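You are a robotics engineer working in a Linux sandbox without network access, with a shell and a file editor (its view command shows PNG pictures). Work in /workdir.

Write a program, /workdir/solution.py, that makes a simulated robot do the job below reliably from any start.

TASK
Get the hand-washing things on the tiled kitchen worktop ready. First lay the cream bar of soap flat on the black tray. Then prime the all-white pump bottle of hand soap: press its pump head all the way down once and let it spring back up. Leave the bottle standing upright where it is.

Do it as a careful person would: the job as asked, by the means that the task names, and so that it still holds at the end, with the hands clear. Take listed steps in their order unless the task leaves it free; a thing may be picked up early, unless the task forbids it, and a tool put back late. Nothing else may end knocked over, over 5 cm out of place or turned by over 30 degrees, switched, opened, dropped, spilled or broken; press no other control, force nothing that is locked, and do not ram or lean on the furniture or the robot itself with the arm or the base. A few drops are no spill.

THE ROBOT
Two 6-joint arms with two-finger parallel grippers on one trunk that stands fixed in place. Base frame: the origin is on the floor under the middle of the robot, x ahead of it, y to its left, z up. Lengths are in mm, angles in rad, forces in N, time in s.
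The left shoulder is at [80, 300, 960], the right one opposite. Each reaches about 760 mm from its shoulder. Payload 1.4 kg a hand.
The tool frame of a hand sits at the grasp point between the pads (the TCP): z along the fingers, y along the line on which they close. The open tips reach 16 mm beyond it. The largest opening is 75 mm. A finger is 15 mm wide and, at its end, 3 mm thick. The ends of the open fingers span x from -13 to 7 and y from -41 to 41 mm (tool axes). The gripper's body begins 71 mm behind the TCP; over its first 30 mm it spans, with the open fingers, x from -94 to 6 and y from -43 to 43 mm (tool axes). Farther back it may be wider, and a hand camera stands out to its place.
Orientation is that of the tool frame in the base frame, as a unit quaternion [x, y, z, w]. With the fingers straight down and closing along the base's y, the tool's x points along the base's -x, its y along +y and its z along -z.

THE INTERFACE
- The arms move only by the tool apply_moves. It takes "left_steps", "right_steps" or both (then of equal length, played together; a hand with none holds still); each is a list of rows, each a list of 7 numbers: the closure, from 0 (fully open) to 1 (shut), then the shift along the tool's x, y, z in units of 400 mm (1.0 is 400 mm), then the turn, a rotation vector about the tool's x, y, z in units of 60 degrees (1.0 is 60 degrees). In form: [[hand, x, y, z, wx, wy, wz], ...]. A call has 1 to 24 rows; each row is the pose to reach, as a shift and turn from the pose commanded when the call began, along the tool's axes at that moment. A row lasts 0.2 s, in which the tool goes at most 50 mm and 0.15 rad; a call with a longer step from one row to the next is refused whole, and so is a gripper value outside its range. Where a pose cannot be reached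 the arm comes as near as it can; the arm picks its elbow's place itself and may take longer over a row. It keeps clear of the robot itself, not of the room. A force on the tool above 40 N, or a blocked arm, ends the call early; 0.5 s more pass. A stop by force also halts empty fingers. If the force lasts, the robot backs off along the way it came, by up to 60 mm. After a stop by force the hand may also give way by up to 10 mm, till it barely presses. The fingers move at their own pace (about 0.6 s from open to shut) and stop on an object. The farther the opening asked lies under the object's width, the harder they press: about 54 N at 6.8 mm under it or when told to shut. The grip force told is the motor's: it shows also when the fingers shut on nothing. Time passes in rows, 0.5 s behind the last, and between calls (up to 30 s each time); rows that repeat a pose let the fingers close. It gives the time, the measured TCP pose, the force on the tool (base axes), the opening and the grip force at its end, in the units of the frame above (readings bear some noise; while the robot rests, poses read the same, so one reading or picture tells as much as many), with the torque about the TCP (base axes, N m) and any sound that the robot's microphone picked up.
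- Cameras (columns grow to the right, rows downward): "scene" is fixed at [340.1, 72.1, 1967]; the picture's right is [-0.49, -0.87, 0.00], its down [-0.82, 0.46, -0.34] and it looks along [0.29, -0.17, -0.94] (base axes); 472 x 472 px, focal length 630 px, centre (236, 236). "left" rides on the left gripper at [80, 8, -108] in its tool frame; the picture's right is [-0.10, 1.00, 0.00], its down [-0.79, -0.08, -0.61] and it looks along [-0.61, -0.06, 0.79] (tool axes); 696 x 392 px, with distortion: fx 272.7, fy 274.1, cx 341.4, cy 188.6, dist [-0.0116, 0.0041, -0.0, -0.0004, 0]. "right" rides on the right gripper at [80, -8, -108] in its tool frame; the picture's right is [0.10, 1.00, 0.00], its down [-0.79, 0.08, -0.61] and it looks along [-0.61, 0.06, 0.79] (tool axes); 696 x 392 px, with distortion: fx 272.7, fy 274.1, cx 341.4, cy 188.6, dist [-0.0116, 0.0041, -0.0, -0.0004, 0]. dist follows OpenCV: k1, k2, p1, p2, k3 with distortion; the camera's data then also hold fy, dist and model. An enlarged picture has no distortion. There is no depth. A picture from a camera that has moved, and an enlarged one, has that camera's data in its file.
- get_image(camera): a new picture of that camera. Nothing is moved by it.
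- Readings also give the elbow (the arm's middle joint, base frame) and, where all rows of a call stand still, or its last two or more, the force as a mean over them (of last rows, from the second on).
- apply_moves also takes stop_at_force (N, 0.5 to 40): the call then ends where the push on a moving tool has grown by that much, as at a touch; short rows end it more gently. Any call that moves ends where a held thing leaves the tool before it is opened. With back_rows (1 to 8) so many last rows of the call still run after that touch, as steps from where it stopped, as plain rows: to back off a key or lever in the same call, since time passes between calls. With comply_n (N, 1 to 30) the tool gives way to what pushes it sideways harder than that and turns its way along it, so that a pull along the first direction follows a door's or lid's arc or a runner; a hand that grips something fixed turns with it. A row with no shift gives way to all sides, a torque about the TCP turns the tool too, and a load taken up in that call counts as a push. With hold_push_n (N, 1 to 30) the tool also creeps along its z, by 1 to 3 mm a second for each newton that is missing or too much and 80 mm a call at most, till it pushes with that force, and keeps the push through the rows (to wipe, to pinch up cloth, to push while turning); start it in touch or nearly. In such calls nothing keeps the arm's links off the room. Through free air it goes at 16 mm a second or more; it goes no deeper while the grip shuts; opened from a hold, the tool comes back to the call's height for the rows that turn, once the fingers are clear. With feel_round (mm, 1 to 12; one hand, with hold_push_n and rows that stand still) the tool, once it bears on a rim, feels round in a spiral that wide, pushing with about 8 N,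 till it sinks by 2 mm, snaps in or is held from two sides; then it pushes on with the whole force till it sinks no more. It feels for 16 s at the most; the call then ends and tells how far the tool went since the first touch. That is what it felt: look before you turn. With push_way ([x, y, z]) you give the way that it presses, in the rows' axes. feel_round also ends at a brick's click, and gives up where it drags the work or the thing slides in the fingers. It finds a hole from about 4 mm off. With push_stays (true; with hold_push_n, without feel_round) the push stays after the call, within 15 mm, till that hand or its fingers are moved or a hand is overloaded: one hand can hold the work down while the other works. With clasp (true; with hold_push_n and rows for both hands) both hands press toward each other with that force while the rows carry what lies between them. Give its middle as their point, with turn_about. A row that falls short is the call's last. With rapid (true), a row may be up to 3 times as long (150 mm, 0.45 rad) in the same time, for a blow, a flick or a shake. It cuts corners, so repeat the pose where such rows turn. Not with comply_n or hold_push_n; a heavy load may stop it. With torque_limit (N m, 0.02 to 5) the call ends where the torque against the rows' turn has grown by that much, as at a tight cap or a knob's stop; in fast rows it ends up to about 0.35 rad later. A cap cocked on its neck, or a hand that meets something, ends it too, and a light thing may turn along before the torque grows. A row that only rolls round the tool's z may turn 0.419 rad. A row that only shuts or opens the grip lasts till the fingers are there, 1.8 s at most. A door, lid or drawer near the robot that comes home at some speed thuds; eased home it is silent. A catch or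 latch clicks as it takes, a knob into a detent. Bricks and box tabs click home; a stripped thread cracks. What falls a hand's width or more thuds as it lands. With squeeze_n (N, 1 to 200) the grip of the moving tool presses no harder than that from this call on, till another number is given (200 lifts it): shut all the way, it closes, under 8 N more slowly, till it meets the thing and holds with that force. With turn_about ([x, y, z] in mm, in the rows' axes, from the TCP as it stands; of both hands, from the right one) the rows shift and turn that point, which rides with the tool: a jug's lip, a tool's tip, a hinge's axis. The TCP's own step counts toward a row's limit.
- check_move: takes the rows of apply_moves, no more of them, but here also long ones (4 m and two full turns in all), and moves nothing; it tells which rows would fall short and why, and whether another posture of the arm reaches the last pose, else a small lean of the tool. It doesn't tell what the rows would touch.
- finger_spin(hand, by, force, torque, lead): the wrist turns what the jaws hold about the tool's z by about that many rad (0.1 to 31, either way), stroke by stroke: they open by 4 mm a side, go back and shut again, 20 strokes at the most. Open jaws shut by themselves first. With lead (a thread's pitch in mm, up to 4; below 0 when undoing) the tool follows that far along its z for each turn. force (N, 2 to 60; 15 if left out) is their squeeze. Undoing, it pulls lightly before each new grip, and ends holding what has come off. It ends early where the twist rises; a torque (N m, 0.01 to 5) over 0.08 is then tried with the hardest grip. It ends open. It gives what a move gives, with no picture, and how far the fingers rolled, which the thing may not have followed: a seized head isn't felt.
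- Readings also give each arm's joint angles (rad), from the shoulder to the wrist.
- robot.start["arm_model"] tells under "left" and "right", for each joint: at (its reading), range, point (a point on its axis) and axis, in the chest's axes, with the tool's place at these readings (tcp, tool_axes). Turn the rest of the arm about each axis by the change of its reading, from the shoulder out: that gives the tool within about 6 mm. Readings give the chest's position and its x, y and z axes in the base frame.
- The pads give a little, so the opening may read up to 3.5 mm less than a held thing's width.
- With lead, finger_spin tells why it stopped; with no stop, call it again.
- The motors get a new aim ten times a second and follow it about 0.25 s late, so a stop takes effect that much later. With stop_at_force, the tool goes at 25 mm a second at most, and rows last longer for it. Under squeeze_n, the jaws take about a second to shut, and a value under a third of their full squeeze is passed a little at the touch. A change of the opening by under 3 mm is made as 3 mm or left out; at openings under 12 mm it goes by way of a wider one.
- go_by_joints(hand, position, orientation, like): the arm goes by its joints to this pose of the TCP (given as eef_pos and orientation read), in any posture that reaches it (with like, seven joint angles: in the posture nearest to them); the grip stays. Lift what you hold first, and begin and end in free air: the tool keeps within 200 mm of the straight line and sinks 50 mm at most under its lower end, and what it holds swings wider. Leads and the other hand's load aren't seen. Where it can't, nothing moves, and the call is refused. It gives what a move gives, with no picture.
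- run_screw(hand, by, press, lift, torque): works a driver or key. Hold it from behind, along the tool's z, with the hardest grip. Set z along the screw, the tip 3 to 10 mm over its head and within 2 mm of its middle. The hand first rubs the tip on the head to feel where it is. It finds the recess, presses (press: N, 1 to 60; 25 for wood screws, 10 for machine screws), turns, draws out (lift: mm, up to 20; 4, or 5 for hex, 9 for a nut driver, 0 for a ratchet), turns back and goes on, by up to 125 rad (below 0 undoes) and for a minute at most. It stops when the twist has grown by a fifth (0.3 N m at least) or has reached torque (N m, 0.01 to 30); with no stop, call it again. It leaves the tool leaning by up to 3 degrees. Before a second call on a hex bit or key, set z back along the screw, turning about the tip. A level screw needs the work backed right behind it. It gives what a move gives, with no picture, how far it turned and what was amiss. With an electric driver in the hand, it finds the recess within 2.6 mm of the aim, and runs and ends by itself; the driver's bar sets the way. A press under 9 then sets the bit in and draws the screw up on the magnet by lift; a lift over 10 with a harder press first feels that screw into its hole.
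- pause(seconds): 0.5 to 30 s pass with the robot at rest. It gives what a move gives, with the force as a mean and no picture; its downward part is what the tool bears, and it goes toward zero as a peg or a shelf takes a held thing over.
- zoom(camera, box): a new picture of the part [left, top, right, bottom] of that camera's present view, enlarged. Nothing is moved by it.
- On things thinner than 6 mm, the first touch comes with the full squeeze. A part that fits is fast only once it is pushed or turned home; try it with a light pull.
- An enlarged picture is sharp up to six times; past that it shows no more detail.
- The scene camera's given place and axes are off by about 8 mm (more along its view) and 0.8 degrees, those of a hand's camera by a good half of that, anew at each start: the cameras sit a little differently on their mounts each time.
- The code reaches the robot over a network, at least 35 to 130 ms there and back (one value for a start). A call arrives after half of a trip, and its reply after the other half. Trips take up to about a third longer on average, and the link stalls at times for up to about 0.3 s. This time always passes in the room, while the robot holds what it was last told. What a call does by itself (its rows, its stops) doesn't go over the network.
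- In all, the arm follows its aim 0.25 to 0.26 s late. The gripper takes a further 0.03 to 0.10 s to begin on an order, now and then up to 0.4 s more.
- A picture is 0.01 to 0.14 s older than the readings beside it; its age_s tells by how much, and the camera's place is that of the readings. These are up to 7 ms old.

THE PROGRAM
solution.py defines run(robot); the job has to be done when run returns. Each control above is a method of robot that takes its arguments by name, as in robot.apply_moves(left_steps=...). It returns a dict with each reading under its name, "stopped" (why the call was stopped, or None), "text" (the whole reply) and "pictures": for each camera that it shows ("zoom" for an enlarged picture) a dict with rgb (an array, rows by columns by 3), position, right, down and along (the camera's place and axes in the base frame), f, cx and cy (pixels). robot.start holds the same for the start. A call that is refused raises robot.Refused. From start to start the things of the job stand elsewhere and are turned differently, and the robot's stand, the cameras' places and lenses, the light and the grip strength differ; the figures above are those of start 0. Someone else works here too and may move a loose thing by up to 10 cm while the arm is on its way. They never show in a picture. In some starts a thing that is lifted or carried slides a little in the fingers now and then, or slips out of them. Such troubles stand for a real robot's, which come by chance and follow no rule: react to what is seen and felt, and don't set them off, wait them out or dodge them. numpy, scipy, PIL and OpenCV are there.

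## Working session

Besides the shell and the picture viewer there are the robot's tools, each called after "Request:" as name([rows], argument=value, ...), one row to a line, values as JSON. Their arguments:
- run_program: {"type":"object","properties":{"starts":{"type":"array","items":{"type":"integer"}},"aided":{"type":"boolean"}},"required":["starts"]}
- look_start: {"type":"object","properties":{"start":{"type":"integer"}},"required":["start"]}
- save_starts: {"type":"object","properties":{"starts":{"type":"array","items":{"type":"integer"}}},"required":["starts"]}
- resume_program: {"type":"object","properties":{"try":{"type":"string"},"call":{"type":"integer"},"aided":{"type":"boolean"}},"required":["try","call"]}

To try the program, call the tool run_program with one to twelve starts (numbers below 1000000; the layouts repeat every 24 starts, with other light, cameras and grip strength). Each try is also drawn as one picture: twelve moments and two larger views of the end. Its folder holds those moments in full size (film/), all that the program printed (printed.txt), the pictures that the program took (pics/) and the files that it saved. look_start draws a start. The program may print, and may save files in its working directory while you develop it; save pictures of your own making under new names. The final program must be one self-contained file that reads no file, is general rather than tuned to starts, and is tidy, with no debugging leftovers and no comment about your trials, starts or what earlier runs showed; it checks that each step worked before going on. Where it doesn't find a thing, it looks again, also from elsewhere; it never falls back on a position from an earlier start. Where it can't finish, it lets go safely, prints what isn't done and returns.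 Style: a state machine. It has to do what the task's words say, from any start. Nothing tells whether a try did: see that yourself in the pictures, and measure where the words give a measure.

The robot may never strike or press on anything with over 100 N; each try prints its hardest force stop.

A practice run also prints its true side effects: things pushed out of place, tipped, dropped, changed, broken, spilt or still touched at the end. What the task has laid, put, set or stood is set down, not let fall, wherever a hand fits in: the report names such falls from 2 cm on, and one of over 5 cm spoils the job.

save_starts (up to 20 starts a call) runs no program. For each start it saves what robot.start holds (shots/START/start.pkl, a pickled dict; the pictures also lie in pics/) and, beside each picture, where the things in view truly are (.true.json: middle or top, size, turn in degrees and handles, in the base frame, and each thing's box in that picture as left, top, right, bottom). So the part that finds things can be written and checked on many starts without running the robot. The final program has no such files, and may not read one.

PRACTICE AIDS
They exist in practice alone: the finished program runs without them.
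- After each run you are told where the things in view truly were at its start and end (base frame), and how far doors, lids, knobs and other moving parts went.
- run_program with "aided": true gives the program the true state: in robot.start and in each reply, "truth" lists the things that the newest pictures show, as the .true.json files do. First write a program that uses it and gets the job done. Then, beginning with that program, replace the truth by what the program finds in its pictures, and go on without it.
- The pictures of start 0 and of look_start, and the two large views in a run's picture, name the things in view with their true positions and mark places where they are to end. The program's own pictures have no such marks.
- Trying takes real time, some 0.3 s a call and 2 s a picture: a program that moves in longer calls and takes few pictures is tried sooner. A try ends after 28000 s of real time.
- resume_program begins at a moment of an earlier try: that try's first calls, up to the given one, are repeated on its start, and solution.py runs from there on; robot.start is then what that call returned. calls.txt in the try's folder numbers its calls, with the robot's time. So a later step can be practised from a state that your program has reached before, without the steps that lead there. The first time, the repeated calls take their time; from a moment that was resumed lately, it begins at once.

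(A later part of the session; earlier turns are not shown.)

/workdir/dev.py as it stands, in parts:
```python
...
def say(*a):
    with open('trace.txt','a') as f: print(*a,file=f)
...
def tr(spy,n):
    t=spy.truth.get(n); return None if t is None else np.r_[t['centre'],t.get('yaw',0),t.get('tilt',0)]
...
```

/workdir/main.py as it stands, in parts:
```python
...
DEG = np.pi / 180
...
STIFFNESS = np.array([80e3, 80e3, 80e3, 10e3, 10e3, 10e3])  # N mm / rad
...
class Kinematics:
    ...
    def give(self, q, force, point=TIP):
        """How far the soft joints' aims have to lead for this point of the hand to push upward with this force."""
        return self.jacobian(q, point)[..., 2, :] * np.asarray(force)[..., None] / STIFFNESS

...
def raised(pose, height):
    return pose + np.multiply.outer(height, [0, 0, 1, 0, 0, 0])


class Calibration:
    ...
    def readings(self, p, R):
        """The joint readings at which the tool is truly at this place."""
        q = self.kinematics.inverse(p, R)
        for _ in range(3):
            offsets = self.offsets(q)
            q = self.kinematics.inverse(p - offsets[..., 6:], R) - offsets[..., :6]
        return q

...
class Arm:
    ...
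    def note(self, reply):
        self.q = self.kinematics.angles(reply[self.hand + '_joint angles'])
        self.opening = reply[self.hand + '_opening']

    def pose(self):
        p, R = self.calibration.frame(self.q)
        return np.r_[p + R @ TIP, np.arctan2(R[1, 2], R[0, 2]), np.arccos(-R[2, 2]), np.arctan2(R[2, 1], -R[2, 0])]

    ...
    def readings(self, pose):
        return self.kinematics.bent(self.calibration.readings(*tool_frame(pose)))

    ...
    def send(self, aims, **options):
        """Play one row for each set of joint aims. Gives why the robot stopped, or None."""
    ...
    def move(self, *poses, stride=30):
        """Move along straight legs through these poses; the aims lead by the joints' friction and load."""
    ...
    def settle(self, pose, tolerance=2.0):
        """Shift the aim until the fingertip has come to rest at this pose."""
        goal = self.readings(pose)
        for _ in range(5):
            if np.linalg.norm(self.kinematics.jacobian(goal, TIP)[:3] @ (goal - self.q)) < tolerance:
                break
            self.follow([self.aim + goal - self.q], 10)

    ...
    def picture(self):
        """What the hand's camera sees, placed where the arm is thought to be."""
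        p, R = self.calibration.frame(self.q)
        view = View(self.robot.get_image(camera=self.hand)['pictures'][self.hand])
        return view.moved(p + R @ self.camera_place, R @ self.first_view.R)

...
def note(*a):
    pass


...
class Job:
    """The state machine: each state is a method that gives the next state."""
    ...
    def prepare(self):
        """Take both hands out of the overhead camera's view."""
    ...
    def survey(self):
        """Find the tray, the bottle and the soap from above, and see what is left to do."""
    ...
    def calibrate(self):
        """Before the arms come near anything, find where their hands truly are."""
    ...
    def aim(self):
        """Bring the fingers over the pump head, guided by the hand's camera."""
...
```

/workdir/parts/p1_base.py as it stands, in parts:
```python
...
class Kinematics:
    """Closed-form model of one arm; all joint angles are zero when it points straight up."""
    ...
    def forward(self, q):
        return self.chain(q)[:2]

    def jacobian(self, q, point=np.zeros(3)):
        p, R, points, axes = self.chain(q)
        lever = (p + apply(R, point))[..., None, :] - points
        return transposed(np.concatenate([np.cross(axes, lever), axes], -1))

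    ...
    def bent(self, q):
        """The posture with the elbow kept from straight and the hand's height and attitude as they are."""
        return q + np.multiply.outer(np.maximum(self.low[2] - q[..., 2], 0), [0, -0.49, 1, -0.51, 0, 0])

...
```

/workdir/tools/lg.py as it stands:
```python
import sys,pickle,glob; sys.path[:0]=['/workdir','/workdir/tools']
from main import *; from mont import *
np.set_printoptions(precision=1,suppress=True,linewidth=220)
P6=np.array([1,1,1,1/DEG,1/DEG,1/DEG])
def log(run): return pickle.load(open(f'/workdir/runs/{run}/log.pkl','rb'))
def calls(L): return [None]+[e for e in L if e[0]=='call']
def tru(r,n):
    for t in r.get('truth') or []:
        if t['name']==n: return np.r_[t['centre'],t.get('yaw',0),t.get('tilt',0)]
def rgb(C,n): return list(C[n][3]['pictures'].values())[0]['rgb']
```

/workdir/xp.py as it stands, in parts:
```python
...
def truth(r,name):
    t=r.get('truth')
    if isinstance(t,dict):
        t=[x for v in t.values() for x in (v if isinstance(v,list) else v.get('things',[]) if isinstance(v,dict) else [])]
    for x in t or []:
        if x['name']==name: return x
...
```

```bash
cd /workdir/tools; cat > a_.py <<'E'
from lg import *
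np.set_printoptions(precision=2)
E=[];P=[]
for run in ('033_start0','033_start14','033_start22','033_start3','034_start6','034_start18','018_start0'):
    L=log(run); K={h:Kinematics(L[0][1],h) for h in('left','right')}; stop=False; EE=[]
    for e in L:
        if e[0]=='call' and 'clock' in e[3]: last=e
        if e[0]=='send':
            _,h,q0,a0,aims,q,st=e; k=K[h]; r=last[3]
            f=r.get(h+'_mean force') or r[h+'_force']
            tau=k.jacobian(q).T@np.r_[r[h+'_force'],1000*np.array(r[h+'_torque'])]
            est=q-tau/STIFFNESS; d=est-k.bent(aims[-1]); dp=k.forward(est)[0]-k.forward(k.bent(aims[-1]))[0]
            stop|=bool(st)
            if stop: print(run,bool(st),'est-q',(est-q)/DEG,'est-aim',d/DEG,dp)
            else: EE.append(np.r_[d/DEG,dp])
    EE=np.array(EE); print(run,EE.mean(0),EE.std(0))
print([k for k in last[3]])
E
python3 a_.py
```

```text
033_start0 True est-q [ 0.47  1.22 -0.38 -2.51 -2.6   0.54] est-aim [  0.64  -0.47   2.09 -12.53  -2.44   0.13] [ 7.87 17.6  38.63]
033_start0 False est-q [-0.08  0.2  -0.61 -4.43 -1.23  0.64] est-aim [-0.05  0.76 -3.08  0.49 -1.19  0.56] [ 3.64  4.24 14.68]
033_start0 False est-q [ 0.39  0.05  0.75  3.38  0.14 -0.11] est-aim [ 0.08  2.4  -3.5  12.87 -0.29  0.23] [ -6.54  -0.11 -46.79]
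033_start0 False est-q [-0.07  0.13  0.75  5.18  0.17 -0.19] est-aim [ 0.88  4.78 -9.25 15.9   3.54 -0.25] [-26.92  -0.61  10.35]
033_start0 [ 0.09 -0.24 -0.16 -1.82 -0.13  0.05  4.6   2.33  8.64] [ 0.22  0.67  0.62  3.98  0.79  0.29 14.4   7.34 16.03]
033_start14 True est-q [ 0.06  1.99  0.52  1.86 -5.42  1.33] est-aim [ 0.35 -0.46  3.78 -9.16 -5.83  1.86] [ 3.6  22.36  9.41]
033_start14 False est-q [ 1.22  1.34  0.16 -1.32 -7.89  1.78] est-aim [ 1.37  3.   -3.29  2.69 -8.38  2.67] [  5.15  44.53 -18.05]
033_start14 False est-q [-0.46 -0.14  0.66  2.66  4.37 -0.51] est-aim [-0.94  4.08 -4.17 14.14  4.1   1.59] [  4.8  -16.75 -54.71]
033_start14 False est-q [-0.1   0.53  1.55  8.34  0.04  0.16] est-aim [ 2.41  6.25 -8.93 19.58  4.87  0.06] [-38.98   4.11  -8.12]
033_start14 [ 0.22 -0.77 -0.08 -3.16 -1.16  0.38  9.08  3.81 14.09] [ 0.47  0.83  0.47  4.66  2.8   0.78 18.48 15.43 16.84]
033_start22 [ 0.03 -0.35 -0.02 -2.05 -0.05  0.03  3.87  1.07  9.16] [ 0.28  0.79  0.63  4.82  0.97  0.31 18.06 10.52 18.9 ]
033_start3 [ 0.11 -0.31  0.07 -1.93 -0.66  0.2   4.78  1.15  7.32] [ 0.35  0.9   0.56  5.26  2.09  0.58 19.42 12.73 19.29]
034_start6 [ 0.15 -0.26 -0.15 -1.56 -0.79  0.26  4.97  2.13  6.5 ] [ 0.33  0.67  0.54  4.41  1.57  0.79 15.88 11.08 16.  ]
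034_start18 [-0.19 -0.26 -0.32 -2.37  0.78 -0.19  9.18 -4.66  8.71] [ 0.37  0.67  0.69  4.5   2.42  0.91 17.76 10.17 17.1 ]
018_start0 True est-q [-1.25  0.61 -0.66 -4.79  7.67 -1.49] est-aim [ -1.48   0.12   6.34 -11.12   7.16  -1.48] [ 22.18 -35.18 -14.36]
018_start0 False est-q [ 0.46  0.06  0.69  4.38 -4.06  1.03] est-aim [ 0.58  1.79 -3.05  9.84 -3.55  1.29] [-17.42  14.57 -25.59]
018_start0 False est-q [0.02 0.37 1.08 5.47 0.03 0.34] est-aim [ 0.98  2.74 -5.83 13.99  1.05  0.84] [-31.6    9.18   3.59]
018_start0 False est-q [ 0.27  0.23  0.67  3.28 -1.31  0.53] est-aim [ 0.18  0.48  0.28  3.56 -0.78  0.53] [-13.97   6.13  -9.84]
018_start0 False est-q [-0.26 -0.05 -0.73 -3.89  1.58 -0.67] est-aim [-0.49 -0.39 -0.56 -3.06  2.07 -0.99] [ 10.32 -11.38  16.96]
018_start0 False est-q [-0.3   0.23 -0.52 -2.86  3.09 -1.2 ] est-aim [-0.51 -0.26 -0.29 -1.71  3.25 -1.52] [  9.61 -13.81   9.47]
018_start0 False est-q [ 0.09  0.04 -0.3  -1.43  1.11 -0.32] est-aim [ 0.06 -0.06 -0.36 -0.62  1.23 -0.59] [ 3.85 -2.4   5.04]
018_start0 False est-q [-0.4  -0.36 -1.15 -5.34  4.72 -0.75] est-aim [-0.55 -1.34  0.17 -6.46  4.51 -0.84] [ 14.28 -17.06  34.83]
018_start0 False est-q [-1.13 -0.26 -1.56 -8.1   7.84 -2.14] est-aim [-1.29 -0.65 -1.92 -7.77  7.62 -2.29] [ 25.25 -34.12  48.67]
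018_start0 False est-q [ 0.69  0.31  1.19  5.65 -5.54  1.09] est-aim [ 0.52  0.05  1.57  5.49 -5.77  1.  ] [-24.05  18.1  -26.5 ]
018_start0 False est-q [-0.6  -0.56 -0.8  -3.38  2.75 -0.44] est-aim [-0.77 -0.52 -0.09 -3.46  2.51 -0.48] [  9.52 -14.72  17.56]
018_start0 False est-q [-0.37 -0.7  -0.82 -3.52  1.9  -0.71] est-aim [-0.55 -0.36 -0.13 -3.52  1.66 -0.69] [  7.96 -10.4   16.54]
018_start0 False est-q [-0.3  -0.62 -0.41 -1.43  0.12 -0.13] est-aim [-0.48  0.03 -0.01 -1.36 -0.13 -0.06] [ 2.4  -5.23  4.3 ]
018_start0 False est-q [ 1.07  0.64  1.    6.19 -5.4   0.97] est-aim [ 1.04  0.35  0.19  7.08 -5.55  1.08] [-25.41  23.6  -25.08]
018_start0 False est-q [ 0.13 -0.19 -0.2  -0.92  0.35 -0.05] est-aim [ 0.12 -0.18 -0.17 -1.04  0.12 -0.05] [1.17 1.19 6.92]
018_start0 False est-q [-0.82 -0.92 -1.02 -5.07  3.94 -0.53] est-aim [-0.82 -1.52  1.46 -6.6   3.87 -0.52] [ 13.18 -18.75  28.99]
018_start0 False est-q [-0.52 -0.68 -0.99 -5.93  4.43 -0.73] est-aim [-0.5  -1.09  1.01 -6.85  4.4  -0.71] [ 14.66 -16.23  28.48]
018_start0 False est-q [ 0.32  0.7   0.98  6.53 -4.47  0.94] est-aim [ 0.54  1.13  0.06  6.85 -3.95  1.17] [-19.41  14.88 -33.16]
018_start0 False est-q [ 0.82 -0.3   0.54  6.69 -7.75  1.55] est-aim [ 0.95  2.34 -3.08  7.73 -7.7   1.72] [-25.58  27.16 -24.64]
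018_start0 False est-q [-0.26 -1.37 -1.18 -5.61  2.06 -0.64] est-aim [-0.24 -1.38  1.21 -7.23  1.92 -0.42] [ 9.37 -7.14 31.63]
018_start0 False est-q [ 0.1  -0.7  -0.29  0.11 -1.71  0.22] est-aim [ 0.02  4.27 -6.72  4.58 -2.04  0.5 ] [ -0.92   5.05 -13.55]
018_start0 False est-q [-0.78 -0.22 -1.18 -9.32  8.54 -2.04] est-aim [ -0.78  -2.59   0.83 -11.31   8.36  -1.95] [ 18.79 -30.06  65.9 ]
018_start0 False est-q [-0.03  0.1   0.13  0.87 -0.56  0.14] est-aim [-0.01  0.29 -1.59  0.57 -0.71  0.06] [-0.76  1.43  7.11]
018_start0 False est-q [-0.91 -0.6  -1.47 -8.79  7.54 -1.79] est-aim [-1.05 -2.01  0.13 -8.81  7.33 -2.13] [ 20.43 -30.8   54.12]
018_start0 True est-q [-0.46  1.55  0.49  0.91  4.51 -0.55] est-aim [-0.52  0.77  5.66 -6.06  4.13 -0.15] [ 10.02 -15.52 -33.94]
018_start0 False est-q [ 0.   -0.18  0.55  3.98 -3.45  1.12] est-aim [ 0.29  1.7  -1.85  9.51 -2.65  1.18] [-15.24   9.34 -34.19]
018_start0 False est-q [-0.22  0.22  0.97  5.64  1.    0.16] est-aim [ 1.31  3.27 -8.24 17.26  2.71  0.89] [-36.18   6.86  11.37]
018_start0 False est-q [ 0.22  0.22  0.77  4.06 -1.25  0.75] est-aim [ 0.31  0.47  0.49  4.39 -0.55  0.46] [-18.1    6.78 -12.22]
018_start0 False est-q [-0.48 -0.11 -0.86 -4.51  2.05 -1.05] est-aim [-0.66 -0.38 -0.52 -3.57  2.19 -1.36] [ 11.6  -13.59  18.23]
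018_start0 False est-q [-0.18  0.36 -0.6  -3.22  3.45 -1.32] est-aim [-0.32 -0.31  0.24 -2.84  3.91 -1.47] [ 10.8  -13.22   9.54]
018_start0 False est-q [-0.1  -0.26 -0.76 -3.37  1.99 -0.85] est-aim [-0.23 -0.49 -0.07 -3.3   2.19 -1.05] [ 7.96 -8.11 15.83]
018_start0 False est-q [-0.63 -0.12 -0.84 -4.29  4.55 -1.05] est-aim [-0.91 -0.89 -0.09 -4.66  4.05 -1.14] [ 13.71 -20.26  25.6 ]
018_start0 False est-q [-0.63 -0.   -0.84 -4.55  4.79 -1.14] est-aim [-0.86 -0.49 -0.5  -4.5   4.4  -1.13] [ 15.03 -20.56  23.9 ]
018_start0 False est-q [ 1.38 -0.17  0.69  7.19 -7.87  1.83] est-aim [ 1.1   2.   -1.75  9.82 -8.52  2.04] [-33.77  30.13 -35.61]
018_start0 False est-q [-0.4  -0.77 -0.85 -4.63  2.76 -0.84] est-aim [-0.64 -0.69  0.17 -4.82  2.59 -0.85] [ 10.23 -13.84  23.65]
018_start0 False est-q [ 0.7   0.97  1.15  6.8  -4.88  1.31] est-aim [ 0.49  0.67  1.62  6.32 -4.92  1.31] [-21.59  16.11 -38.14]
018_start0 False est-q [ 0.38 -0.02  0.34  3.26 -3.44  0.57] est-aim [ 0.21  0.56 -1.75  4.26 -3.41  0.58] [-11.78   9.71  -5.92]
018_start0 False est-q [-1.16 -0.58 -1.42 -9.31  8.29 -2.02] est-aim [ -1.29  -2.33   1.54 -12.21   8.39  -2.  ] [ 25.07 -36.07  59.02]
018_start0 False est-q [ 1.14  0.23  0.78  6.55 -6.61  1.42] est-aim [ 1.05  1.56 -0.84  7.36 -6.55  1.45] [-26.26  25.78 -31.29]
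018_start0 False est-q [-0.79 -1.5  -1.65 -8.5   4.22 -1.48] est-aim [-0.56 -0.96 -0.48 -9.1   4.9  -1.29] [ 18.37 -18.32  45.95]
018_start0 False est-q [-0.2   0.34  0.8   3.38  0.87 -0.04] est-aim [-0.27  0.7   0.59  3.59  0.49 -0.45] [-16.99   0.32 -11.43]
018_start0 False est-q [ 0.08  0.24  0.64  3.02 -0.45  0.39] est-aim [-0.    0.72 -0.04  3.59 -0.56  0.22] [-13.01   4.09  -9.2 ]
018_start0 False est-q [-0.13 -0.51 -1.14 -5.48  1.04 -0.57] est-aim [-0.38 -1.23 -0.62 -4.34  1.15 -0.91] [10.38 -7.85 29.89]
018_start0 False est-q [-0.36  0.34 -0.73 -3.77  4.23 -1.37] est-aim [-0.62 -0.72 -0.3  -2.47  4.41 -2.03] [ 12.07 -18.02  16.8 ]
018_start0 False est-q [ 0.1   0.48  0.02 -0.41  1.16 -0.43] est-aim [-0.15 -0.3   0.4   0.25  1.3  -0.92] [ 1.55 -4.88 -1.04]
018_start0 False est-q [-0.06 -0.02 -0.69 -3.27  3.06 -0.4 ] est-aim [-0.24 -1.2   0.92 -4.76  2.54 -0.36] [ 7.72 -8.57 21.55]
018_start0 False est-q [-0.34 -0.11 -0.84 -4.15  4.11 -0.87] est-aim [-0.55 -1.18  0.86 -5.41  3.57 -0.72] [ 10.99 -14.77  23.91]
018_start0 False est-q [-0.22 -0.31 -0.91 -4.44  3.45 -0.95] est-aim [-0.47 -1.27  0.1  -4.79  2.89 -0.95] [  9.67 -12.37  29.05]
018_start0 False est-q [ 0.7   0.99  1.21  6.84 -4.74  1.01] est-aim [ 0.43  0.53  1.37  6.96 -5.48  0.98] [-24.63  16.24 -35.54]
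018_start0 False est-q [ 0.6   0.34  0.85  6.24 -4.8   1.38] est-aim [ 0.38  0.82  0.47  6.36 -5.39  1.42] [-21.62  15.95 -30.99]
018_start0 False est-q [ 0.12 -0.22  0.15  2.2  -2.19  0.84] est-aim [-0.15  1.2  -0.77  2.48 -2.63  0.94] [ -6.33   4.25 -15.49]
018_start0 False est-q [ 0.06 -0.47 -0.22 -0.39 -0.67  0.04] est-aim [-0.16  0.58  0.33 -0.79 -0.97  0.2 ] [ 0.31  0.41 -6.34]
018_start0 False est-q [ 0.41 -0.19  0.48  5.07 -4.67  1.21] est-aim [ 0.36  1.57 -0.59  5.75 -4.81  1.26] [-16.6   14.59 -30.54]
018_start0 False est-q [-0.56 -1.28 -1.35 -6.73  2.76 -1.02] est-aim [-0.33 -0.54  0.68 -7.85  3.05 -0.79] [ 13.49 -10.96  27.83]
018_start0 False est-q [-0.11 -0.26  0.62  6.43  0.59 -0.13] est-aim [ 0.22  0.1   0.12  6.19  0.45 -0.11] [-25.29   5.01  -8.33]
018_start0 False est-q [ 0.23  0.21  0.91  5.25 -1.19  0.59] est-aim [ 0.03  0.35  0.63  5.59 -1.18  0.3 ] [-23.43   7.98 -14.09]
018_start0 False est-q [ 0.04  0.31  0.08 -0.34 -0.27 -0.07] est-aim [-0.03 -0.72  1.12 -0.26  0.12 -0.16] [-3.55 -0.44 -1.19]
018_start0 False est-q [-0.06 -0.04 -0.66 -3.08  2.41 -0.87] est-aim [-0.21 -1.29  0.29 -2.3   2.87 -1.19] [ 6.21 -9.27 17.88]
018_start0 False est-q [-0.76  0.5  -0.41 -2.29  4.1  -1.27] est-aim [-0.9  -0.42  0.16 -1.53  4.18 -1.7 ] [ 10.4  -20.28   7.04]
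018_start0 False est-q [-0.6  -0.19 -0.9  -4.29  4.64 -0.7 ] est-aim [-0.84 -1.25  0.06 -4.95  4.07 -0.95] [ 12.9  -19.35  29.42]
018_start0 False est-q [-0.14 -0.4  -1.04 -4.85  3.96 -0.61] est-aim [-0.46 -0.85 -0.98 -5.04  3.13 -0.91] [ 12.52 -12.89  33.67]
018_start0 False est-q [ 0.77  0.03  0.79  3.99 -4.27  1.23] est-aim [ 0.54 -0.08  1.1   3.48 -4.54  1.05] [-17.64  16.   -16.43]
018_start0 False est-q [-0.5  -0.32 -0.3  -1.03  1.21 -0.08] est-aim [-0.65 -0.1   0.15 -1.58  1.2  -0.15] [  5.16 -10.18   4.85]
018_start0 False est-q [ 0.19 -0.5  -0.31 -1.06 -0.7  -0.17] est-aim [ 0.13  0.17  0.04 -0.84 -0.57 -0.17] [0.07 2.55 0.75]
018_start0 False est-q [ 0.37 -0.1   0.48  2.61 -3.17  0.74] est-aim [ 0.39  0.79  0.74  2.68 -2.88  0.85] [-10.27  10.84 -21.78]
018_start0 False est-q [ 0.08  0.89  0.51  1.46  0.65 -0.06] est-aim [-0.16  1.39 -1.24  2.41  0.46  0.03] [  0.47  -2.99 -15.05]
018_start0 False est-q [ 0.7  -0.91 -0.3   0.67 -2.75  1.25] est-aim [ 0.43 -0.24 -1.17  0.86 -2.83  1.35] [-8.18 11.71  9.83]
018_start0 False est-q [ 0.69 -0.94 -0.44 -0.52 -2.09  1.13] est-aim [ 0.5  -0.2  -0.04 -1.21 -2.16  1.23] [-4.95 11.23  7.37]
018_start0 False est-q [ 0.86 -0.9  -0.1   2.41 -4.48  1.62] est-aim [ 0.64  0.53 -0.71  2.45 -4.54  1.61] [-13.72  17.75  -7.2 ]
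018_start0 False est-q [-0.81 -1.21 -1.19 -5.93  3.52 -0.81] est-aim [-1.06 -0.98  0.28 -6.81  3.45 -0.82] [ 14.3  -20.73  32.95]
018_start0 False est-q [ 0.54 -0.11  0.02  0.51 -1.53  0.47] est-aim [ 0.37 -0.5   1.74 -0.62 -1.59  0.47] [-5.21  8.02 -4.93]
018_start0 False est-q [-0.28 -1.3  -1.15 -5.06  1.55 -0.51] est-aim [-0.15 -0.13 -0.45 -5.04  1.86 -0.51] [ 9.24 -5.97 22.22]
018_start0 False est-q [-0.05  0.07  0.6   4.09  0.2   0.28] est-aim [ 0.11  0.32  0.39  3.85 -0.05 -0.16] [-16.62   4.09  -8.51]
018_start0 False est-q [-0.09  0.05  0.69  4.44  0.34  0.1 ] est-aim [-0.29  0.29  0.41  4.72  0.35 -0.19] [-20.2    0.89 -11.38]
018_start0 False est-q [-0.16 -0.15 -0.94 -4.75  1.37 -0.61] est-aim [-0.24 -0.92  0.06 -4.16  1.83 -0.81] [ 9.45 -8.1  20.86]
018_start0 False est-q [-0.73  0.06 -0.58 -2.82  3.5  -1.1 ] est-aim [-0.88 -0.79  0.37 -2.55  3.84 -1.42] [  9.85 -19.08  12.65]
018_start0 False est-q [-0.45  0.   -0.73 -3.33  3.32 -1.02] est-aim [-0.47 -0.51 -0.33 -3.08  3.8  -1.28] [ 11.46 -14.61  17.03]
018_start0 False est-q [-0.96  0.16 -1.28 -6.71  7.85 -1.73] est-aim [-1.18 -0.61 -0.41 -7.53  7.58 -1.7 ] [ 23.78 -32.33  34.91]
018_start0 False est-q [ 0.09 -0.09 -0.57 -2.84  2.17 -0.41] est-aim [-0.1  -0.34 -0.62 -2.77  1.83 -0.43] [ 7.5  -5.42 17.4 ]
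018_start0 False est-q [ 1.34  0.28  0.93  7.26 -6.96  1.48] est-aim [ 1.16  1.33 -0.85  8.84 -7.15  1.34] [-30.4   27.97 -32.83]
018_start0 False est-q [-0.65 -0.78 -1.23 -7.55  5.38 -1.26] est-aim [-0.98 -0.41 -1.19 -7.83  5.09 -1.34] [ 19.41 -23.87  41.75]
018_start0 False est-q [ 0.33 -0.88 -0.52 -1.68 -1.42  0.01] est-aim [ 0.4  -0.18  1.03 -2.   -1.35  0.02] [-2.15  7.63  1.13]
018_start0 False est-q [-0.15 -0.19 -0.24 -0.17  0.8   0.18] est-aim [ 0.53  0.17 -0.33 -0.76  0.95  0.31] [ 4.46 -0.48  2.2 ]
018_start0 False est-q [ 0.08  0.25  0.77  3.9  -0.39  0.36] est-aim [ 0.05  0.79  0.09  4.52 -0.27  0.19] [-17.25   4.25 -11.61]
018_start0 False est-q [ 0.13  0.08 -0.63 -3.54  0.68 -0.39] est-aim [-0.26 -0.84  0.25 -2.69  0.8  -0.79] [ 5.08 -5.35 14.14]
018_start0 False est-q [-0.57 -0.01 -1.01 -4.88  4.46 -1.53] est-aim [-0.95 -0.68 -1.09 -2.9   4.69 -2.2 ] [ 14.83 -22.54  23.9 ]
018_start0 False est-q [ 0.76  0.38  0.63  2.27 -2.77  0.42] est-aim [ 0.57 -0.14  0.69  2.92 -2.4   0.09] [-11.09  11.5  -11.87]
018_start0 False est-q [-0.4  -0.13 -0.96 -4.82  4.63 -1.08] est-aim [-0.48 -0.97 -0.1  -5.62  4.51 -0.95] [ 14.47 -16.27  29.81]
018_start0 False est-q [-0.45 -0.02 -0.45 -2.33  2.68 -0.61] est-aim [-0.57 -0.64  0.38 -2.84  2.59 -0.52] [  7.93 -12.54  12.97]
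018_start0 False est-q [-0.03 -0.07  0.41  2.16 -2.13  0.43] est-aim [-0.07 -0.36  0.59  2.22 -2.2   0.47] [-8.96  4.15 -6.85]
018_start0 False est-q [ 0.81 -0.01  0.09  0.88 -1.69  0.64] est-aim [ 0.64 -0.23 -0.2   0.72 -1.76  0.44] [-6.46 11.51  2.46]
018_start0 False est-q [-0.59 -0.53 -0.88 -5.36  4.42 -0.69] est-aim [-0.79 -0.64  0.23 -6.83  4.37 -0.83] [ 16.87 -19.5   28.94]
018_start0 False est-q [ 0.54 -0.53 -0.01  1.9  -2.89  1.07] est-aim [ 0.33  0.37 -0.29  1.82 -2.92  0.98] [-8.89 10.45 -7.03]
018_start0 False est-q [ 0.58 -0.88 -0.63 -2.38 -0.54  0.32] est-aim [ 0.47 -0.28 -0.3  -2.21 -0.55  0.29] [-0.08  7.04 13.31]
018_start0 False est-q [-0.09 -0.48 -0.32 -1.23  0.02 -0.33] est-aim [-0.23 -0.07 -0.18 -0.65  0.02 -0.3 ] [ 1.53 -2.91  4.41]
018_start0 False est-q [-0.63 -0.57 -0.62 -3.37  2.4  -0.81] est-aim [-0.79 -0.87  0.92 -3.7   2.42 -0.73] [  8.97 -15.21  15.44]
018_start0 False est-q [-0.49 -1.1  -0.87 -3.49  1.01 -0.63] est-aim [-0.24 -0.08 -0.32 -3.9   1.43 -0.44] [ 7.81 -6.04 16.45]
018_start0 False est-q [-0.23  0.25  0.82  4.8   1.03 -0.08] est-aim [-0.19  0.84  0.49  4.21  0.61 -0.46] [-19.1    0.85 -11.91]
018_start0 False est-q [ 0.14  0.3   0.81  3.83 -0.69  0.34] est-aim [ 0.06  0.66  0.42  4.16 -0.67 -0.18] [-17.04   5.15 -12.41]
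018_start0 False est-q [ 0.14 -0.27 -1.   -5.    0.46 -0.55] est-aim [-0.11 -0.95 -0.06 -4.4   0.87 -0.97] [ 9.05 -4.54 23.29]
018_start0 False est-q [-0.49  0.08 -0.76 -3.67  3.78 -1.05] est-aim [-0.63 -0.66 -0.2  -2.72  4.35 -1.71] [ 12.06 -17.84  16.18]
018_start0 False est-q [-0.46  0.04 -0.51 -2.47  2.7  -0.91] est-aim [-0.59 -0.15 -0.32 -1.83  2.89 -1.41] [  9.34 -13.84   9.1 ]
018_start0 False est-q [-0.04  0.16 -0.59 -3.24  3.53 -0.45] est-aim [-0.23 -0.16 -0.44 -3.57  3.   -0.53] [11.06 -9.63 16.43]
018_start0 False est-q [ 0.03 -0.27 -0.74 -3.37  2.64 -0.26] est-aim [-0.15  0.08 -0.9  -3.53  2.18 -0.23] [10.09 -6.7  17.51]
018_start0 False est-q [ 0.22 -0.71 -0.61 -2.19  0.16  0.14] est-aim [ 0.06  0.2  -0.91 -1.88 -0.23  0.23] [ 3.24  1.3  11.17]
018_start0 False est-q [ 0.02 -0.92 -0.54 -1.65 -0.6  -0.  ] est-aim [-0.19  0.44 -0.98 -0.98 -1.02  0.04] [1.69 0.12 6.29]
018_start0 False est-q [ 0.21 -0.47  0.39  2.58 -3.49  0.76] est-aim [ 0.03  0.53  0.09  2.91 -3.85  0.63] [-10.91   8.75 -14.6 ]
018_start0 False est-q [-0.14 -0.1  -0.15 -0.54  0.74  0.11] est-aim [-0.31  0.49  0.33 -1.05  0.46  0.04] [ 3.17 -4.49 -4.54]
018_start0 False est-q [ 0.84  1.15  1.25  6.62 -4.37  0.93] est-aim [ 0.65  1.21 -0.01  7.15 -4.69  0.9 ] [-21.64  17.29 -34.34]
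018_start0 False est-q [ 0.52 -0.18  0.63  5.67 -5.71  1.53] est-aim [ 0.29  0.61 -0.98  5.93 -6.27  1.55] [-21.39  16.67 -15.77]
018_start0 False est-q [-0.46 -0.96 -1.24 -6.72  4.42 -0.83] est-aim [-0.72 -1.12  0.13 -8.04  4.03 -0.75] [ 16.04 -17.93  40.11]
018_start0 False est-q [ 0.52  0.07  0.66  5.61 -4.62  1.26] est-aim [ 0.33  0.74 -0.5   6.36 -4.73  1.34] [-19.1   13.98 -23.21]
018_start0 False est-q [-0.52 -0.48 -1.25 -7.98  6.46 -1.27] est-aim [-0.64 -1.67  1.76 -9.62  6.51 -1.14] [ 19.58 -23.02  39.53]
018_start0 False est-q [ 0.96 -0.08  0.66  6.25 -7.    1.2 ] est-aim [ 0.8   0.88 -0.85  7.72 -6.95  1.33] [-26.78  23.54 -25.05]
018_start0 False est-q [-0.74 -0.39 -0.89 -5.89  4.26 -1.46] est-aim [-0.56 -0.14  0.06 -6.6   4.55 -1.31] [ 17.02 -17.55  23.39]
018_start0 False est-q [-0.13  0.28  1.38  8.38  0.6  -0.04] est-aim [ 0.31  0.36  1.17  8.02  0.35 -0.08] [-36.89   8.19 -16.5 ]
018_start0 False est-q [-0.09  0.13  0.34  1.72  0.16  0.11] est-aim [-0.12  0.38 -0.06  2.05  0.29 -0.06] [-7.71 -0.17 -5.05]
018_start0 False est-q [-0.4   0.12 -0.38 -2.43  1.41 -0.56] est-aim [-0.56 -0.25  0.12 -2.24  1.78 -0.6 ] [  6.63 -10.66   7.77]
018_start0 False est-q [-0.43  0.62 -0.43 -2.76  4.11 -1.29] est-aim [-0.69 -0.1   0.28 -1.69  4.34 -2.12] [ 11.17 -18.6    3.13]
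018_start0 False est-q [-0.46  0.21 -0.55 -2.49  3.49 -0.5 ] est-aim [-0.72 -0.23  0.1  -2.06  3.74 -0.99] [ 10.09 -16.88   7.44]
018_start0 False est-q [-0.45 -0.19 -0.89 -4.26  4.37 -0.88] est-aim [-0.7  -0.68 -0.16 -5.16  3.67 -0.62] [ 13.46 -16.69  25.43]
018_start0 False est-q [ 0.92  0.24  0.97  4.65 -4.74  1.01] est-aim [ 0.67  0.2   1.22  4.34 -5.13  1.34] [-20.49  18.84 -22.59]
018_start0 False est-q [-0.29 -0.13 -0.08 -0.36  0.46 -0.25] est-aim [-0.46  0.29 -0.32 -0.09  0.37  0.02] [ 2.65 -6.08 -0.48]
018_start0 False est-q [ 0.12  0.26  0.6   2.75 -2.02  0.44] est-aim [ 0.01  1.14 -0.02  2.97 -2.1   0.66] [ -6.71   4.9  -20.98]
018_start0 False est-q [ 0.26 -0.94 -0.02  1.   -3.65  0.63] est-aim [ 0.15  0.04 -0.55  1.12 -3.71  0.78] [-8.61  9.93  1.29]
018_start0 False est-q [ 1.11  0.8   1.21  8.19 -6.71  1.52] est-aim [ 0.93  1.2   0.8   9.01 -6.91  1.39] [-31.73  24.67 -43.8 ]
018_start0 False est-q [-0.54  0.06 -0.46 -4.26  4.91 -0.8 ] est-aim [-0.76  1.01 -1.21 -3.6   4.71 -0.92] [ 17.2  -20.05   9.09]
018_start0 False est-q [-0.14 -0.26  0.07  1.72 -1.51  0.68] est-aim [-0.39  0.98 -0.67  1.97 -1.7   0.57] [ -3.32  -0.77 -12.45]
018_start0 False est-q [-0.2  -0.71 -0.63 -2.81  1.81  0.32] est-aim [-0.49 -0.56  1.28 -4.18  1.62  0.22] [ 7.64 -9.16 10.77]
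018_start0 False est-q [ 1.   -0.26  0.51  6.04 -6.48  1.8 ] est-aim [ 0.68  1.5  -0.99  6.82 -6.68  1.71] [-23.51  21.93 -28.86]
018_start0 [-0.02  0.34 -0.58  0.29  0.13  0.01 -1.23 -0.99  2.29] [ 0.44  1.44  2.25  6.41  2.41  0.84 22.71 14.9  26.43]
['stopped', 'text', 'clock', 'left_eef_pos', 'left_orientation', 'left_force', 'left_torque', 'left_opening', 'left_finger_force', 'left_joint angles', 'left_elbow', 'right_eef_pos', 'right_orientation', 'right_force', 'right_torque', 'right_opening', 'right_finger_force', 'right_joint angles', 'right_elbow', "right joints allow a turn about the tool's z of", 'chest position', 'chest axes', 'stops so far', 'truth', 'pictures']
```

```bash
cd /workdir; cat > solution.py <<'E'
import sys
sys.path.insert(0,'/workdir')
import dev,pickle,main
from main import *
def exp(robot):
    J=Job(robot); J.prepare(); J.survey(); J.calibrate(); J.aim(); J.touch()
    arm=J.arm; K=arm.kinematics; h=arm.hand
    def stroke(G,tag,**o):
        touch=arm.pose(); c=J.pump.contact; g1=abs(K.give(arm.q,1.0,c)[3]); G=np.array(G,float); F=np.r_[np.maximum(G/g1,2.5)]
        sunk=arm.readings(raised(touch,-np.clip((F-2.5)*0.8,0,13)))
        t0=robot.pause(seconds=0.5)['clock']
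        st=arm.send(sunk+K.give(sunk,-F,c),**o); r=robot.last
        dev.say('M',tag,'F %.1f'%F.max(),'t %.2f'%(r['clock']-t0),len(F),(st or '')[11:18],np.round((arm.pose()-touch)*dev.P6,1)[[0,1,2,4]])
        if st:
            arm.note(robot.pause(seconds=1.5)); arm.picture()
            dev.say('M   paused',np.round((arm.pose()-touch)*dev.P6,1)[[0,1,2,4]],robot.truth['hand soap pump'].get('now'),dev.tr(robot,'hand soap bottle'))
            arm.aim=arm.readings(raised(touch,-17)); arm.move(raised(touch,20),stride=8); dev.say('M   lifted',np.round((arm.pose()-touch)*dev.P6,1)[[0,1,2,4]])
            arm.settle(raised(touch,18),3); J.touch()
    def prof(top,n,up=0.07):
        k=int(np.ceil((top-0.06)/up)); r=np.linspace(0.06,top,k+1)[1:]
        return np.r_[r,[top]*(n-1),np.linspace(top,0.0,24-k-n+1)[1:] if 24-k-n+1>=k+2 else np.linspace(top,0,k+2)[1:]][:24]
    for top,n in (0.42,10),(0.44,10),(0.50,1),(0.53,1),(0.46,10),(0.56,1),(0.50,9),(0.56,7):
        stroke(prof(top,n),f'{top}x{n}')
    arm.move(raised(arm.pose(),20),stride=8)
def run(robot):
    dev.run(robot,exp)
E
```

```text
(no output)
```

Request:
run_program(starts=[0,14,22], aided=true)

```text
start 0: the program ran to its end; ended at 103 s after 77 calls; force stops 0; side effects: hand soap pump is still touched; picture: runs/035_start0/film.png
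truly, at the start (base frame, mm): bar of soap middle [654.0, 75.0, 892.0], turned -56.0 degrees; tea tray top [729.0, -204.0, 885.0], turned 86.0 degrees; hand soap pump middle [732.0, -162.0, 1050.0], slid to -0.0 (shut 0.0, open 13.0); left burner knob middle [507.0, -430.0, 780.0], turned to -0.0 degrees (shut 0.0, open 150.0); rear burner knob middle [507.0, -430.0, 700.0], turned to 0.0 degrees (shut 0.0, open 150.0); lacquer tray middle [729.0, -204.0, 889.0], turned 86.0 degrees; hand soap bottle middle [732.0, -154.0, 957.0], turned -3.0 degrees; chopstick drawer middle [702.0, -61.0, 767.0], slid to 0.0 (shut 0.0, open 400.0); right sink cupboard door middle [523.0, 448.0, 505.0], turned to 0.0 degrees (shut 0.0, open 100.0); fish grill drawer middle [602.0, -655.0, 704.0], slid to 0.0 (shut 0.0, open 320.0)
truly, at the end (base frame, mm): bar of soap middle [654.0, 75.0, 892.0], turned -56.0 degrees; tea tray top [729.0, -204.0, 885.0], turned 86.0 degrees; hand soap pump middle [733.0, -162.0, 1049.0], slid to 1.4 (shut 0.0, open 13.0); hand soap bottle middle [734.0, -154.0, 957.0], turned -4.0 degrees; lacquer tray middle [729.0, -204.0, 889.0], turned 86.0 degrees; chopstick drawer middle [702.0, -61.0, 767.0], slid to 0.0 (shut 0.0, open 400.0); kettle plug middle [1161.0, -50.0, 985.0], turned -90.0 degrees
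truly, parts that move: hand soap pump slides from 0 (shut) to 13 (open) mm: -0 at the start, -0 to 2 on the way, 1.4 at the end; left burner knob turns from 0 (shut) to 150 (open) degrees: -0 at the start, -0 to -0 on the way, -0 at the end; rear burner knob turns from 0 (shut) to 150 (open) degrees: 0 at the start, 0 to 0 on the way, 0 at the end; chopstick drawer slides from 0 (shut) to 400 (open) mm: 0 at the start, 0 to 0 on the way, 0 at the end; right sink cupboard door turns from 0 (shut) to 100 (open) degrees: 0 at the start, 0 to 0 on the way, 0 at the end; fish grill drawer slides from 0 (shut) to 320 (open) mm: 0 at the start, 0 to 0 on the way, 0 at the end
 self.robot.apply_moves(**{self.hand + '_steps': rows.tolist()}, **options)
  File "/workdir/dev.py", line 14, in g
    r=f(**kw); s.n+=1; s.last=r
           ~~~~~~~~~~~~^^
Refused: row 1 steps farther than a row can; nothing moved

start 14: the program ran to its end; ended at 91 s after 67 calls; force stops 0; side effects: hand soap pump is still touched; picture: runs/035_start14/film.png
truly, at the start (base frame, mm): bar of soap middle [765.0, 109.0, 892.0], turned -111.0 degrees; tea tray top [699.0, -100.0, 885.0], turned -10.0 degrees; hand soap pump middle [740.0, -107.0, 1050.0], slid to -0.0 (shut 0.0, open 13.0); left burner knob middle [507.0, -430.0, 780.0], turned to 0.0 degrees (shut 0.0, open 150.0); rear burner knob middle [507.0, -430.0, 700.0], turned to -0.0 degrees (shut 0.0, open 150.0); lacquer tray middle [699.0, -100.0, 889.0], turned -10.0 degrees; chopstick drawer middle [702.0, -61.0, 767.0], slid to 0.0 (shut 0.0, open 400.0); hand soap bottle middle [748.0, -108.0, 957.0], turned -100.0 degrees; right sink cupboard door middle [523.0, 448.0, 505.0], turned to 0.0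 degrees (shut 0.0, open 100.0); fish grill drawer middle [602.0, -655.0, 704.0], slid to 0.0 (shut 0.0, open 320.0)
truly, at the end (base frame, mm): bar of soap middle [765.0, 109.0, 892.0], turned -111.0 degrees; tea tray top [699.0, -100.0, 885.0], turned -10.0 degrees; hand soap pump middle [741.0, -107.0, 1048.0], slid to 2.6 (shut 0.0, open 13.0); hand soap bottle middle [749.0, -109.0, 957.0], turned -100.0 degrees; lacquer tray middle [699.0, -100.0, 889.0], turned -10.0 degrees; chopstick drawer middle [702.0, -61.0, 767.0], slid to 0.0 (shut 0.0, open 400.0); kettle plug middle [1161.0, -50.0, 985.0], turned -90.0 degrees; kettle cord middle [1195.0, -86.0, 1067.0]
truly, parts that move: hand soap pump slides from 0 (shut) to 13 (open) mm: -0 at the start, -0 to 2.6 on the way, 2.6 at the end; left burner knob turns from 0 (shut) to 150 (open) degrees: 0 at the start, 0 to 0 on the way, 0 at the end; rear burner knob turns from 0 (shut) to 150 (open) degrees: -0 at the start, -0 to -0 on the way, -0 at the end; chopstick drawer slides from 0 (shut) to 400 (open) mm: 0 at the start, 0 to 0 on the way, 0 at the end; right sink cupboard door turns from 0 (shut) to 100 (open) degrees: 0 at the start, 0 to 0 on the way, 0 at the end; fish grill drawer slides from 0 (shut) to 320 (open) mm: 0 at the start, 0 to 0 on the way, 0 at the end
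 self.robot.apply_moves(**{self.hand + '_steps': rows.tolist()}, **options)
  File "/workdir/dev.py", line 14, in g
    r=f(**kw); s.n+=1; s.last=r
           ~~~~~~~~~~~~^^
Refused: row 1 steps farther than a row can; nothing moved

start 22: the program ran to its end; ended at 165 s after 106 calls; force stops 0; side effects: hand soap is still touched; picture: runs/035_start22/film.png
truly, at the start (base frame, mm): bar of soap middle [688.0, 101.0, 892.0], turned -12.0 degrees; tea tray top [794.0, -136.0, 885.0], turned -77.0 degrees; hand soap pump middle [804.0, -177.0, 1050.0], slid to -0.0 (shut 0.0, open 13.0); left burner knob middle [507.0, -480.0, 780.0], turned to 0.0 degrees (shut 0.0, open 150.0); rear burner knob middle [507.0, -480.0, 700.0], turned to 0.0 degrees (shut 0.0, open 150.0); chopstick drawer middle [702.0, -111.0, 767.0], slid to 0.0 (shut 0.0, open 400.0); right sink cupboard door middle [523.0, 398.0, 505.0], turned to 0.0 degrees (shut 0.0, open 100.0); lacquer tray middle [794.0, -136.0, 889.0], turned -77.0 degrees; hand soap bottle middle [806.0, -185.0, 957.0], turned -166.0 degrees
truly, at the end (base frame, mm): bar of soap middle [688.0, 101.0, 892.0], turned -12.0 degrees; tea tray top [794.0, -136.0, 885.0], turned -77.0 degrees; hand soap pump middle [795.0, -181.0, 1050.0], slid to -0.0 (shut 0.0, open 13.0); hand soap bottle middle [797.0, -189.0, 957.0], turned -167.0 degrees; lacquer tray middle [794.0, -136.0, 889.0], turned -77.0 degrees; chopstick drawer middle [702.0, -111.0, 767.0], slid to 0.0 (shut 0.0, open 400.0); kettle plug middle [1161.0, -100.0, 985.0], turned -90.0 degrees
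truly, parts that move: hand soap pump slides from 0 (shut) to 13 (open) mm: -0 at the start, -0 to 3.5 on the way, -0 at the end; left burner knob turns from 0 (shut) to 150 (open) degrees: 0 at the start, 0 to 0 on the way, 0 at the end; rear burner knob turns from 0 (shut) to 150 (open) degrees: 0 at the start, 0 to 0 on the way, 0 at the end; chopstick drawer slides from 0 (shut) to 400 (open) mm: 0 at the start, 0 to 0 on the way, 0 at the end; right sink cupboard door turns from 0 (shut) to 100 (open) degrees: 0 at the start, 0 to 0 on the way, 0 at the end
    ~~~~~~^^^^^^^^^^^^^^^^^^^^^^^^^^
  File "solution.py", line 18, in stroke
    arm.settle(raised(touch,18),3); J.touch()
                                    ~~~~~~~^^
  File "/workdir/dev.py", line 55, in g
    try: r=f(s)
           ~^^^
  File "/workdir/main.py", line 1525, in touch
    raise Trouble('the fingers have missed the pump head')
main.Trouble: the fingers have missed the pump head
```

```bash
cd /workdir; for s in 0 14 22; do echo == $s; grep -E "^(M|lever)|TROUBLE|Error|Trouble" runs/035_start$s/trace.txt | cut -c1-170; done
```

```text
== 0
M 0.42x10 F 18.9 t 5.20 23  [0.9 1.3 1.  1.6]
M 0.44x10 F 19.6 t 5.20 23  [-1.2 -0.4 -0.7  1.3]
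M 0.5x1 F 22.2 t 2.30 23 row 10  [-0.2 -0.4  3.7  3.3]
M   paused [ 0.8 -0.6  2.6  2.3] 1.1 [ 734. -154.  957.   -4.    0.]
M   lifted [ 0.4  0.6  4.  -3.5]
== 14
M 0.42x10 F 21.7 t 5.30 23  [-2.1 -1.1  0.   0. ]
M 0.44x10 F 22.7 t 5.20 23  [-2.1  0.3 -0.8 -0.4]
M 0.5x1 F 25.9 t 2.30 23 row 9 ( [-1.7  4.5  4.7  3.3]
M   paused [-0.3  3.4 -0.8  2. ] 2.4 [ 748. -109.  957. -100.    0.]
M   lifted [ 0.8  2.6  2.2 -2.3]
== 22
M 0.42x10 F 17.1 t 5.10 23  [-0.2 -0.   0.3  0.9]
M 0.44x10 F 17.9 t 5.20 23  [-0.3  0.1  1.2  0.4]
M 0.5x1 F 20.3 t 5.20 23  [-1.8 -0.3  0.7 -0.1]
M 0.53x1 F 21.5 t 2.40 23 row 9 ( [-1.4  1.9 -0.2  3.3]
M   paused [-0.5  0.6  0.1  2.6] 1.9 [ 810. -184.  959. -166.    4.]
M   lifted [-0.8  0.   2.3 -3.3]
M 0.46x10 F 18.5 t 5.20 23  [-4.4  0.   0.4 -1.7]
M 0.56x1 F 22.6 t 2.40 23 row 10  [-12.9  -6.3   0.7   2.2]
M   paused [ -5.7  -4.4 -21.4  -1.4] -0.0 [ 810. -184.  959. -166.    4.]
M   lifted [ -9.6  -4.9 -22.7  -8.1]
M 0.5x9 F 20.9 t 2.40 23 row 10  [-18.4  -4.5   2.1   2. ]
M   paused [-9.6 -4.6  1.4  2.1] 2.3 [ 798. -188.  958. -163.    4.]
M   lifted [-12.3  -4.    3.4  -4.2]
M 0.56x7 F 22.5 t 2.50 23 row 10  [-18.8  -4.1   0.8   2.1]
M   paused [-16.8  -5.2   1.1   1.8] 2.5 [ 785. -193.  959. -166.    5.]
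M   lifted [-20.4  -2.2  -4.1  -5.7]
  TROUBLE the fingers have missed the pump head
    raise Trouble('the fingers have missed the pump head')
main.Trouble: the fingers have missed the pump head
```

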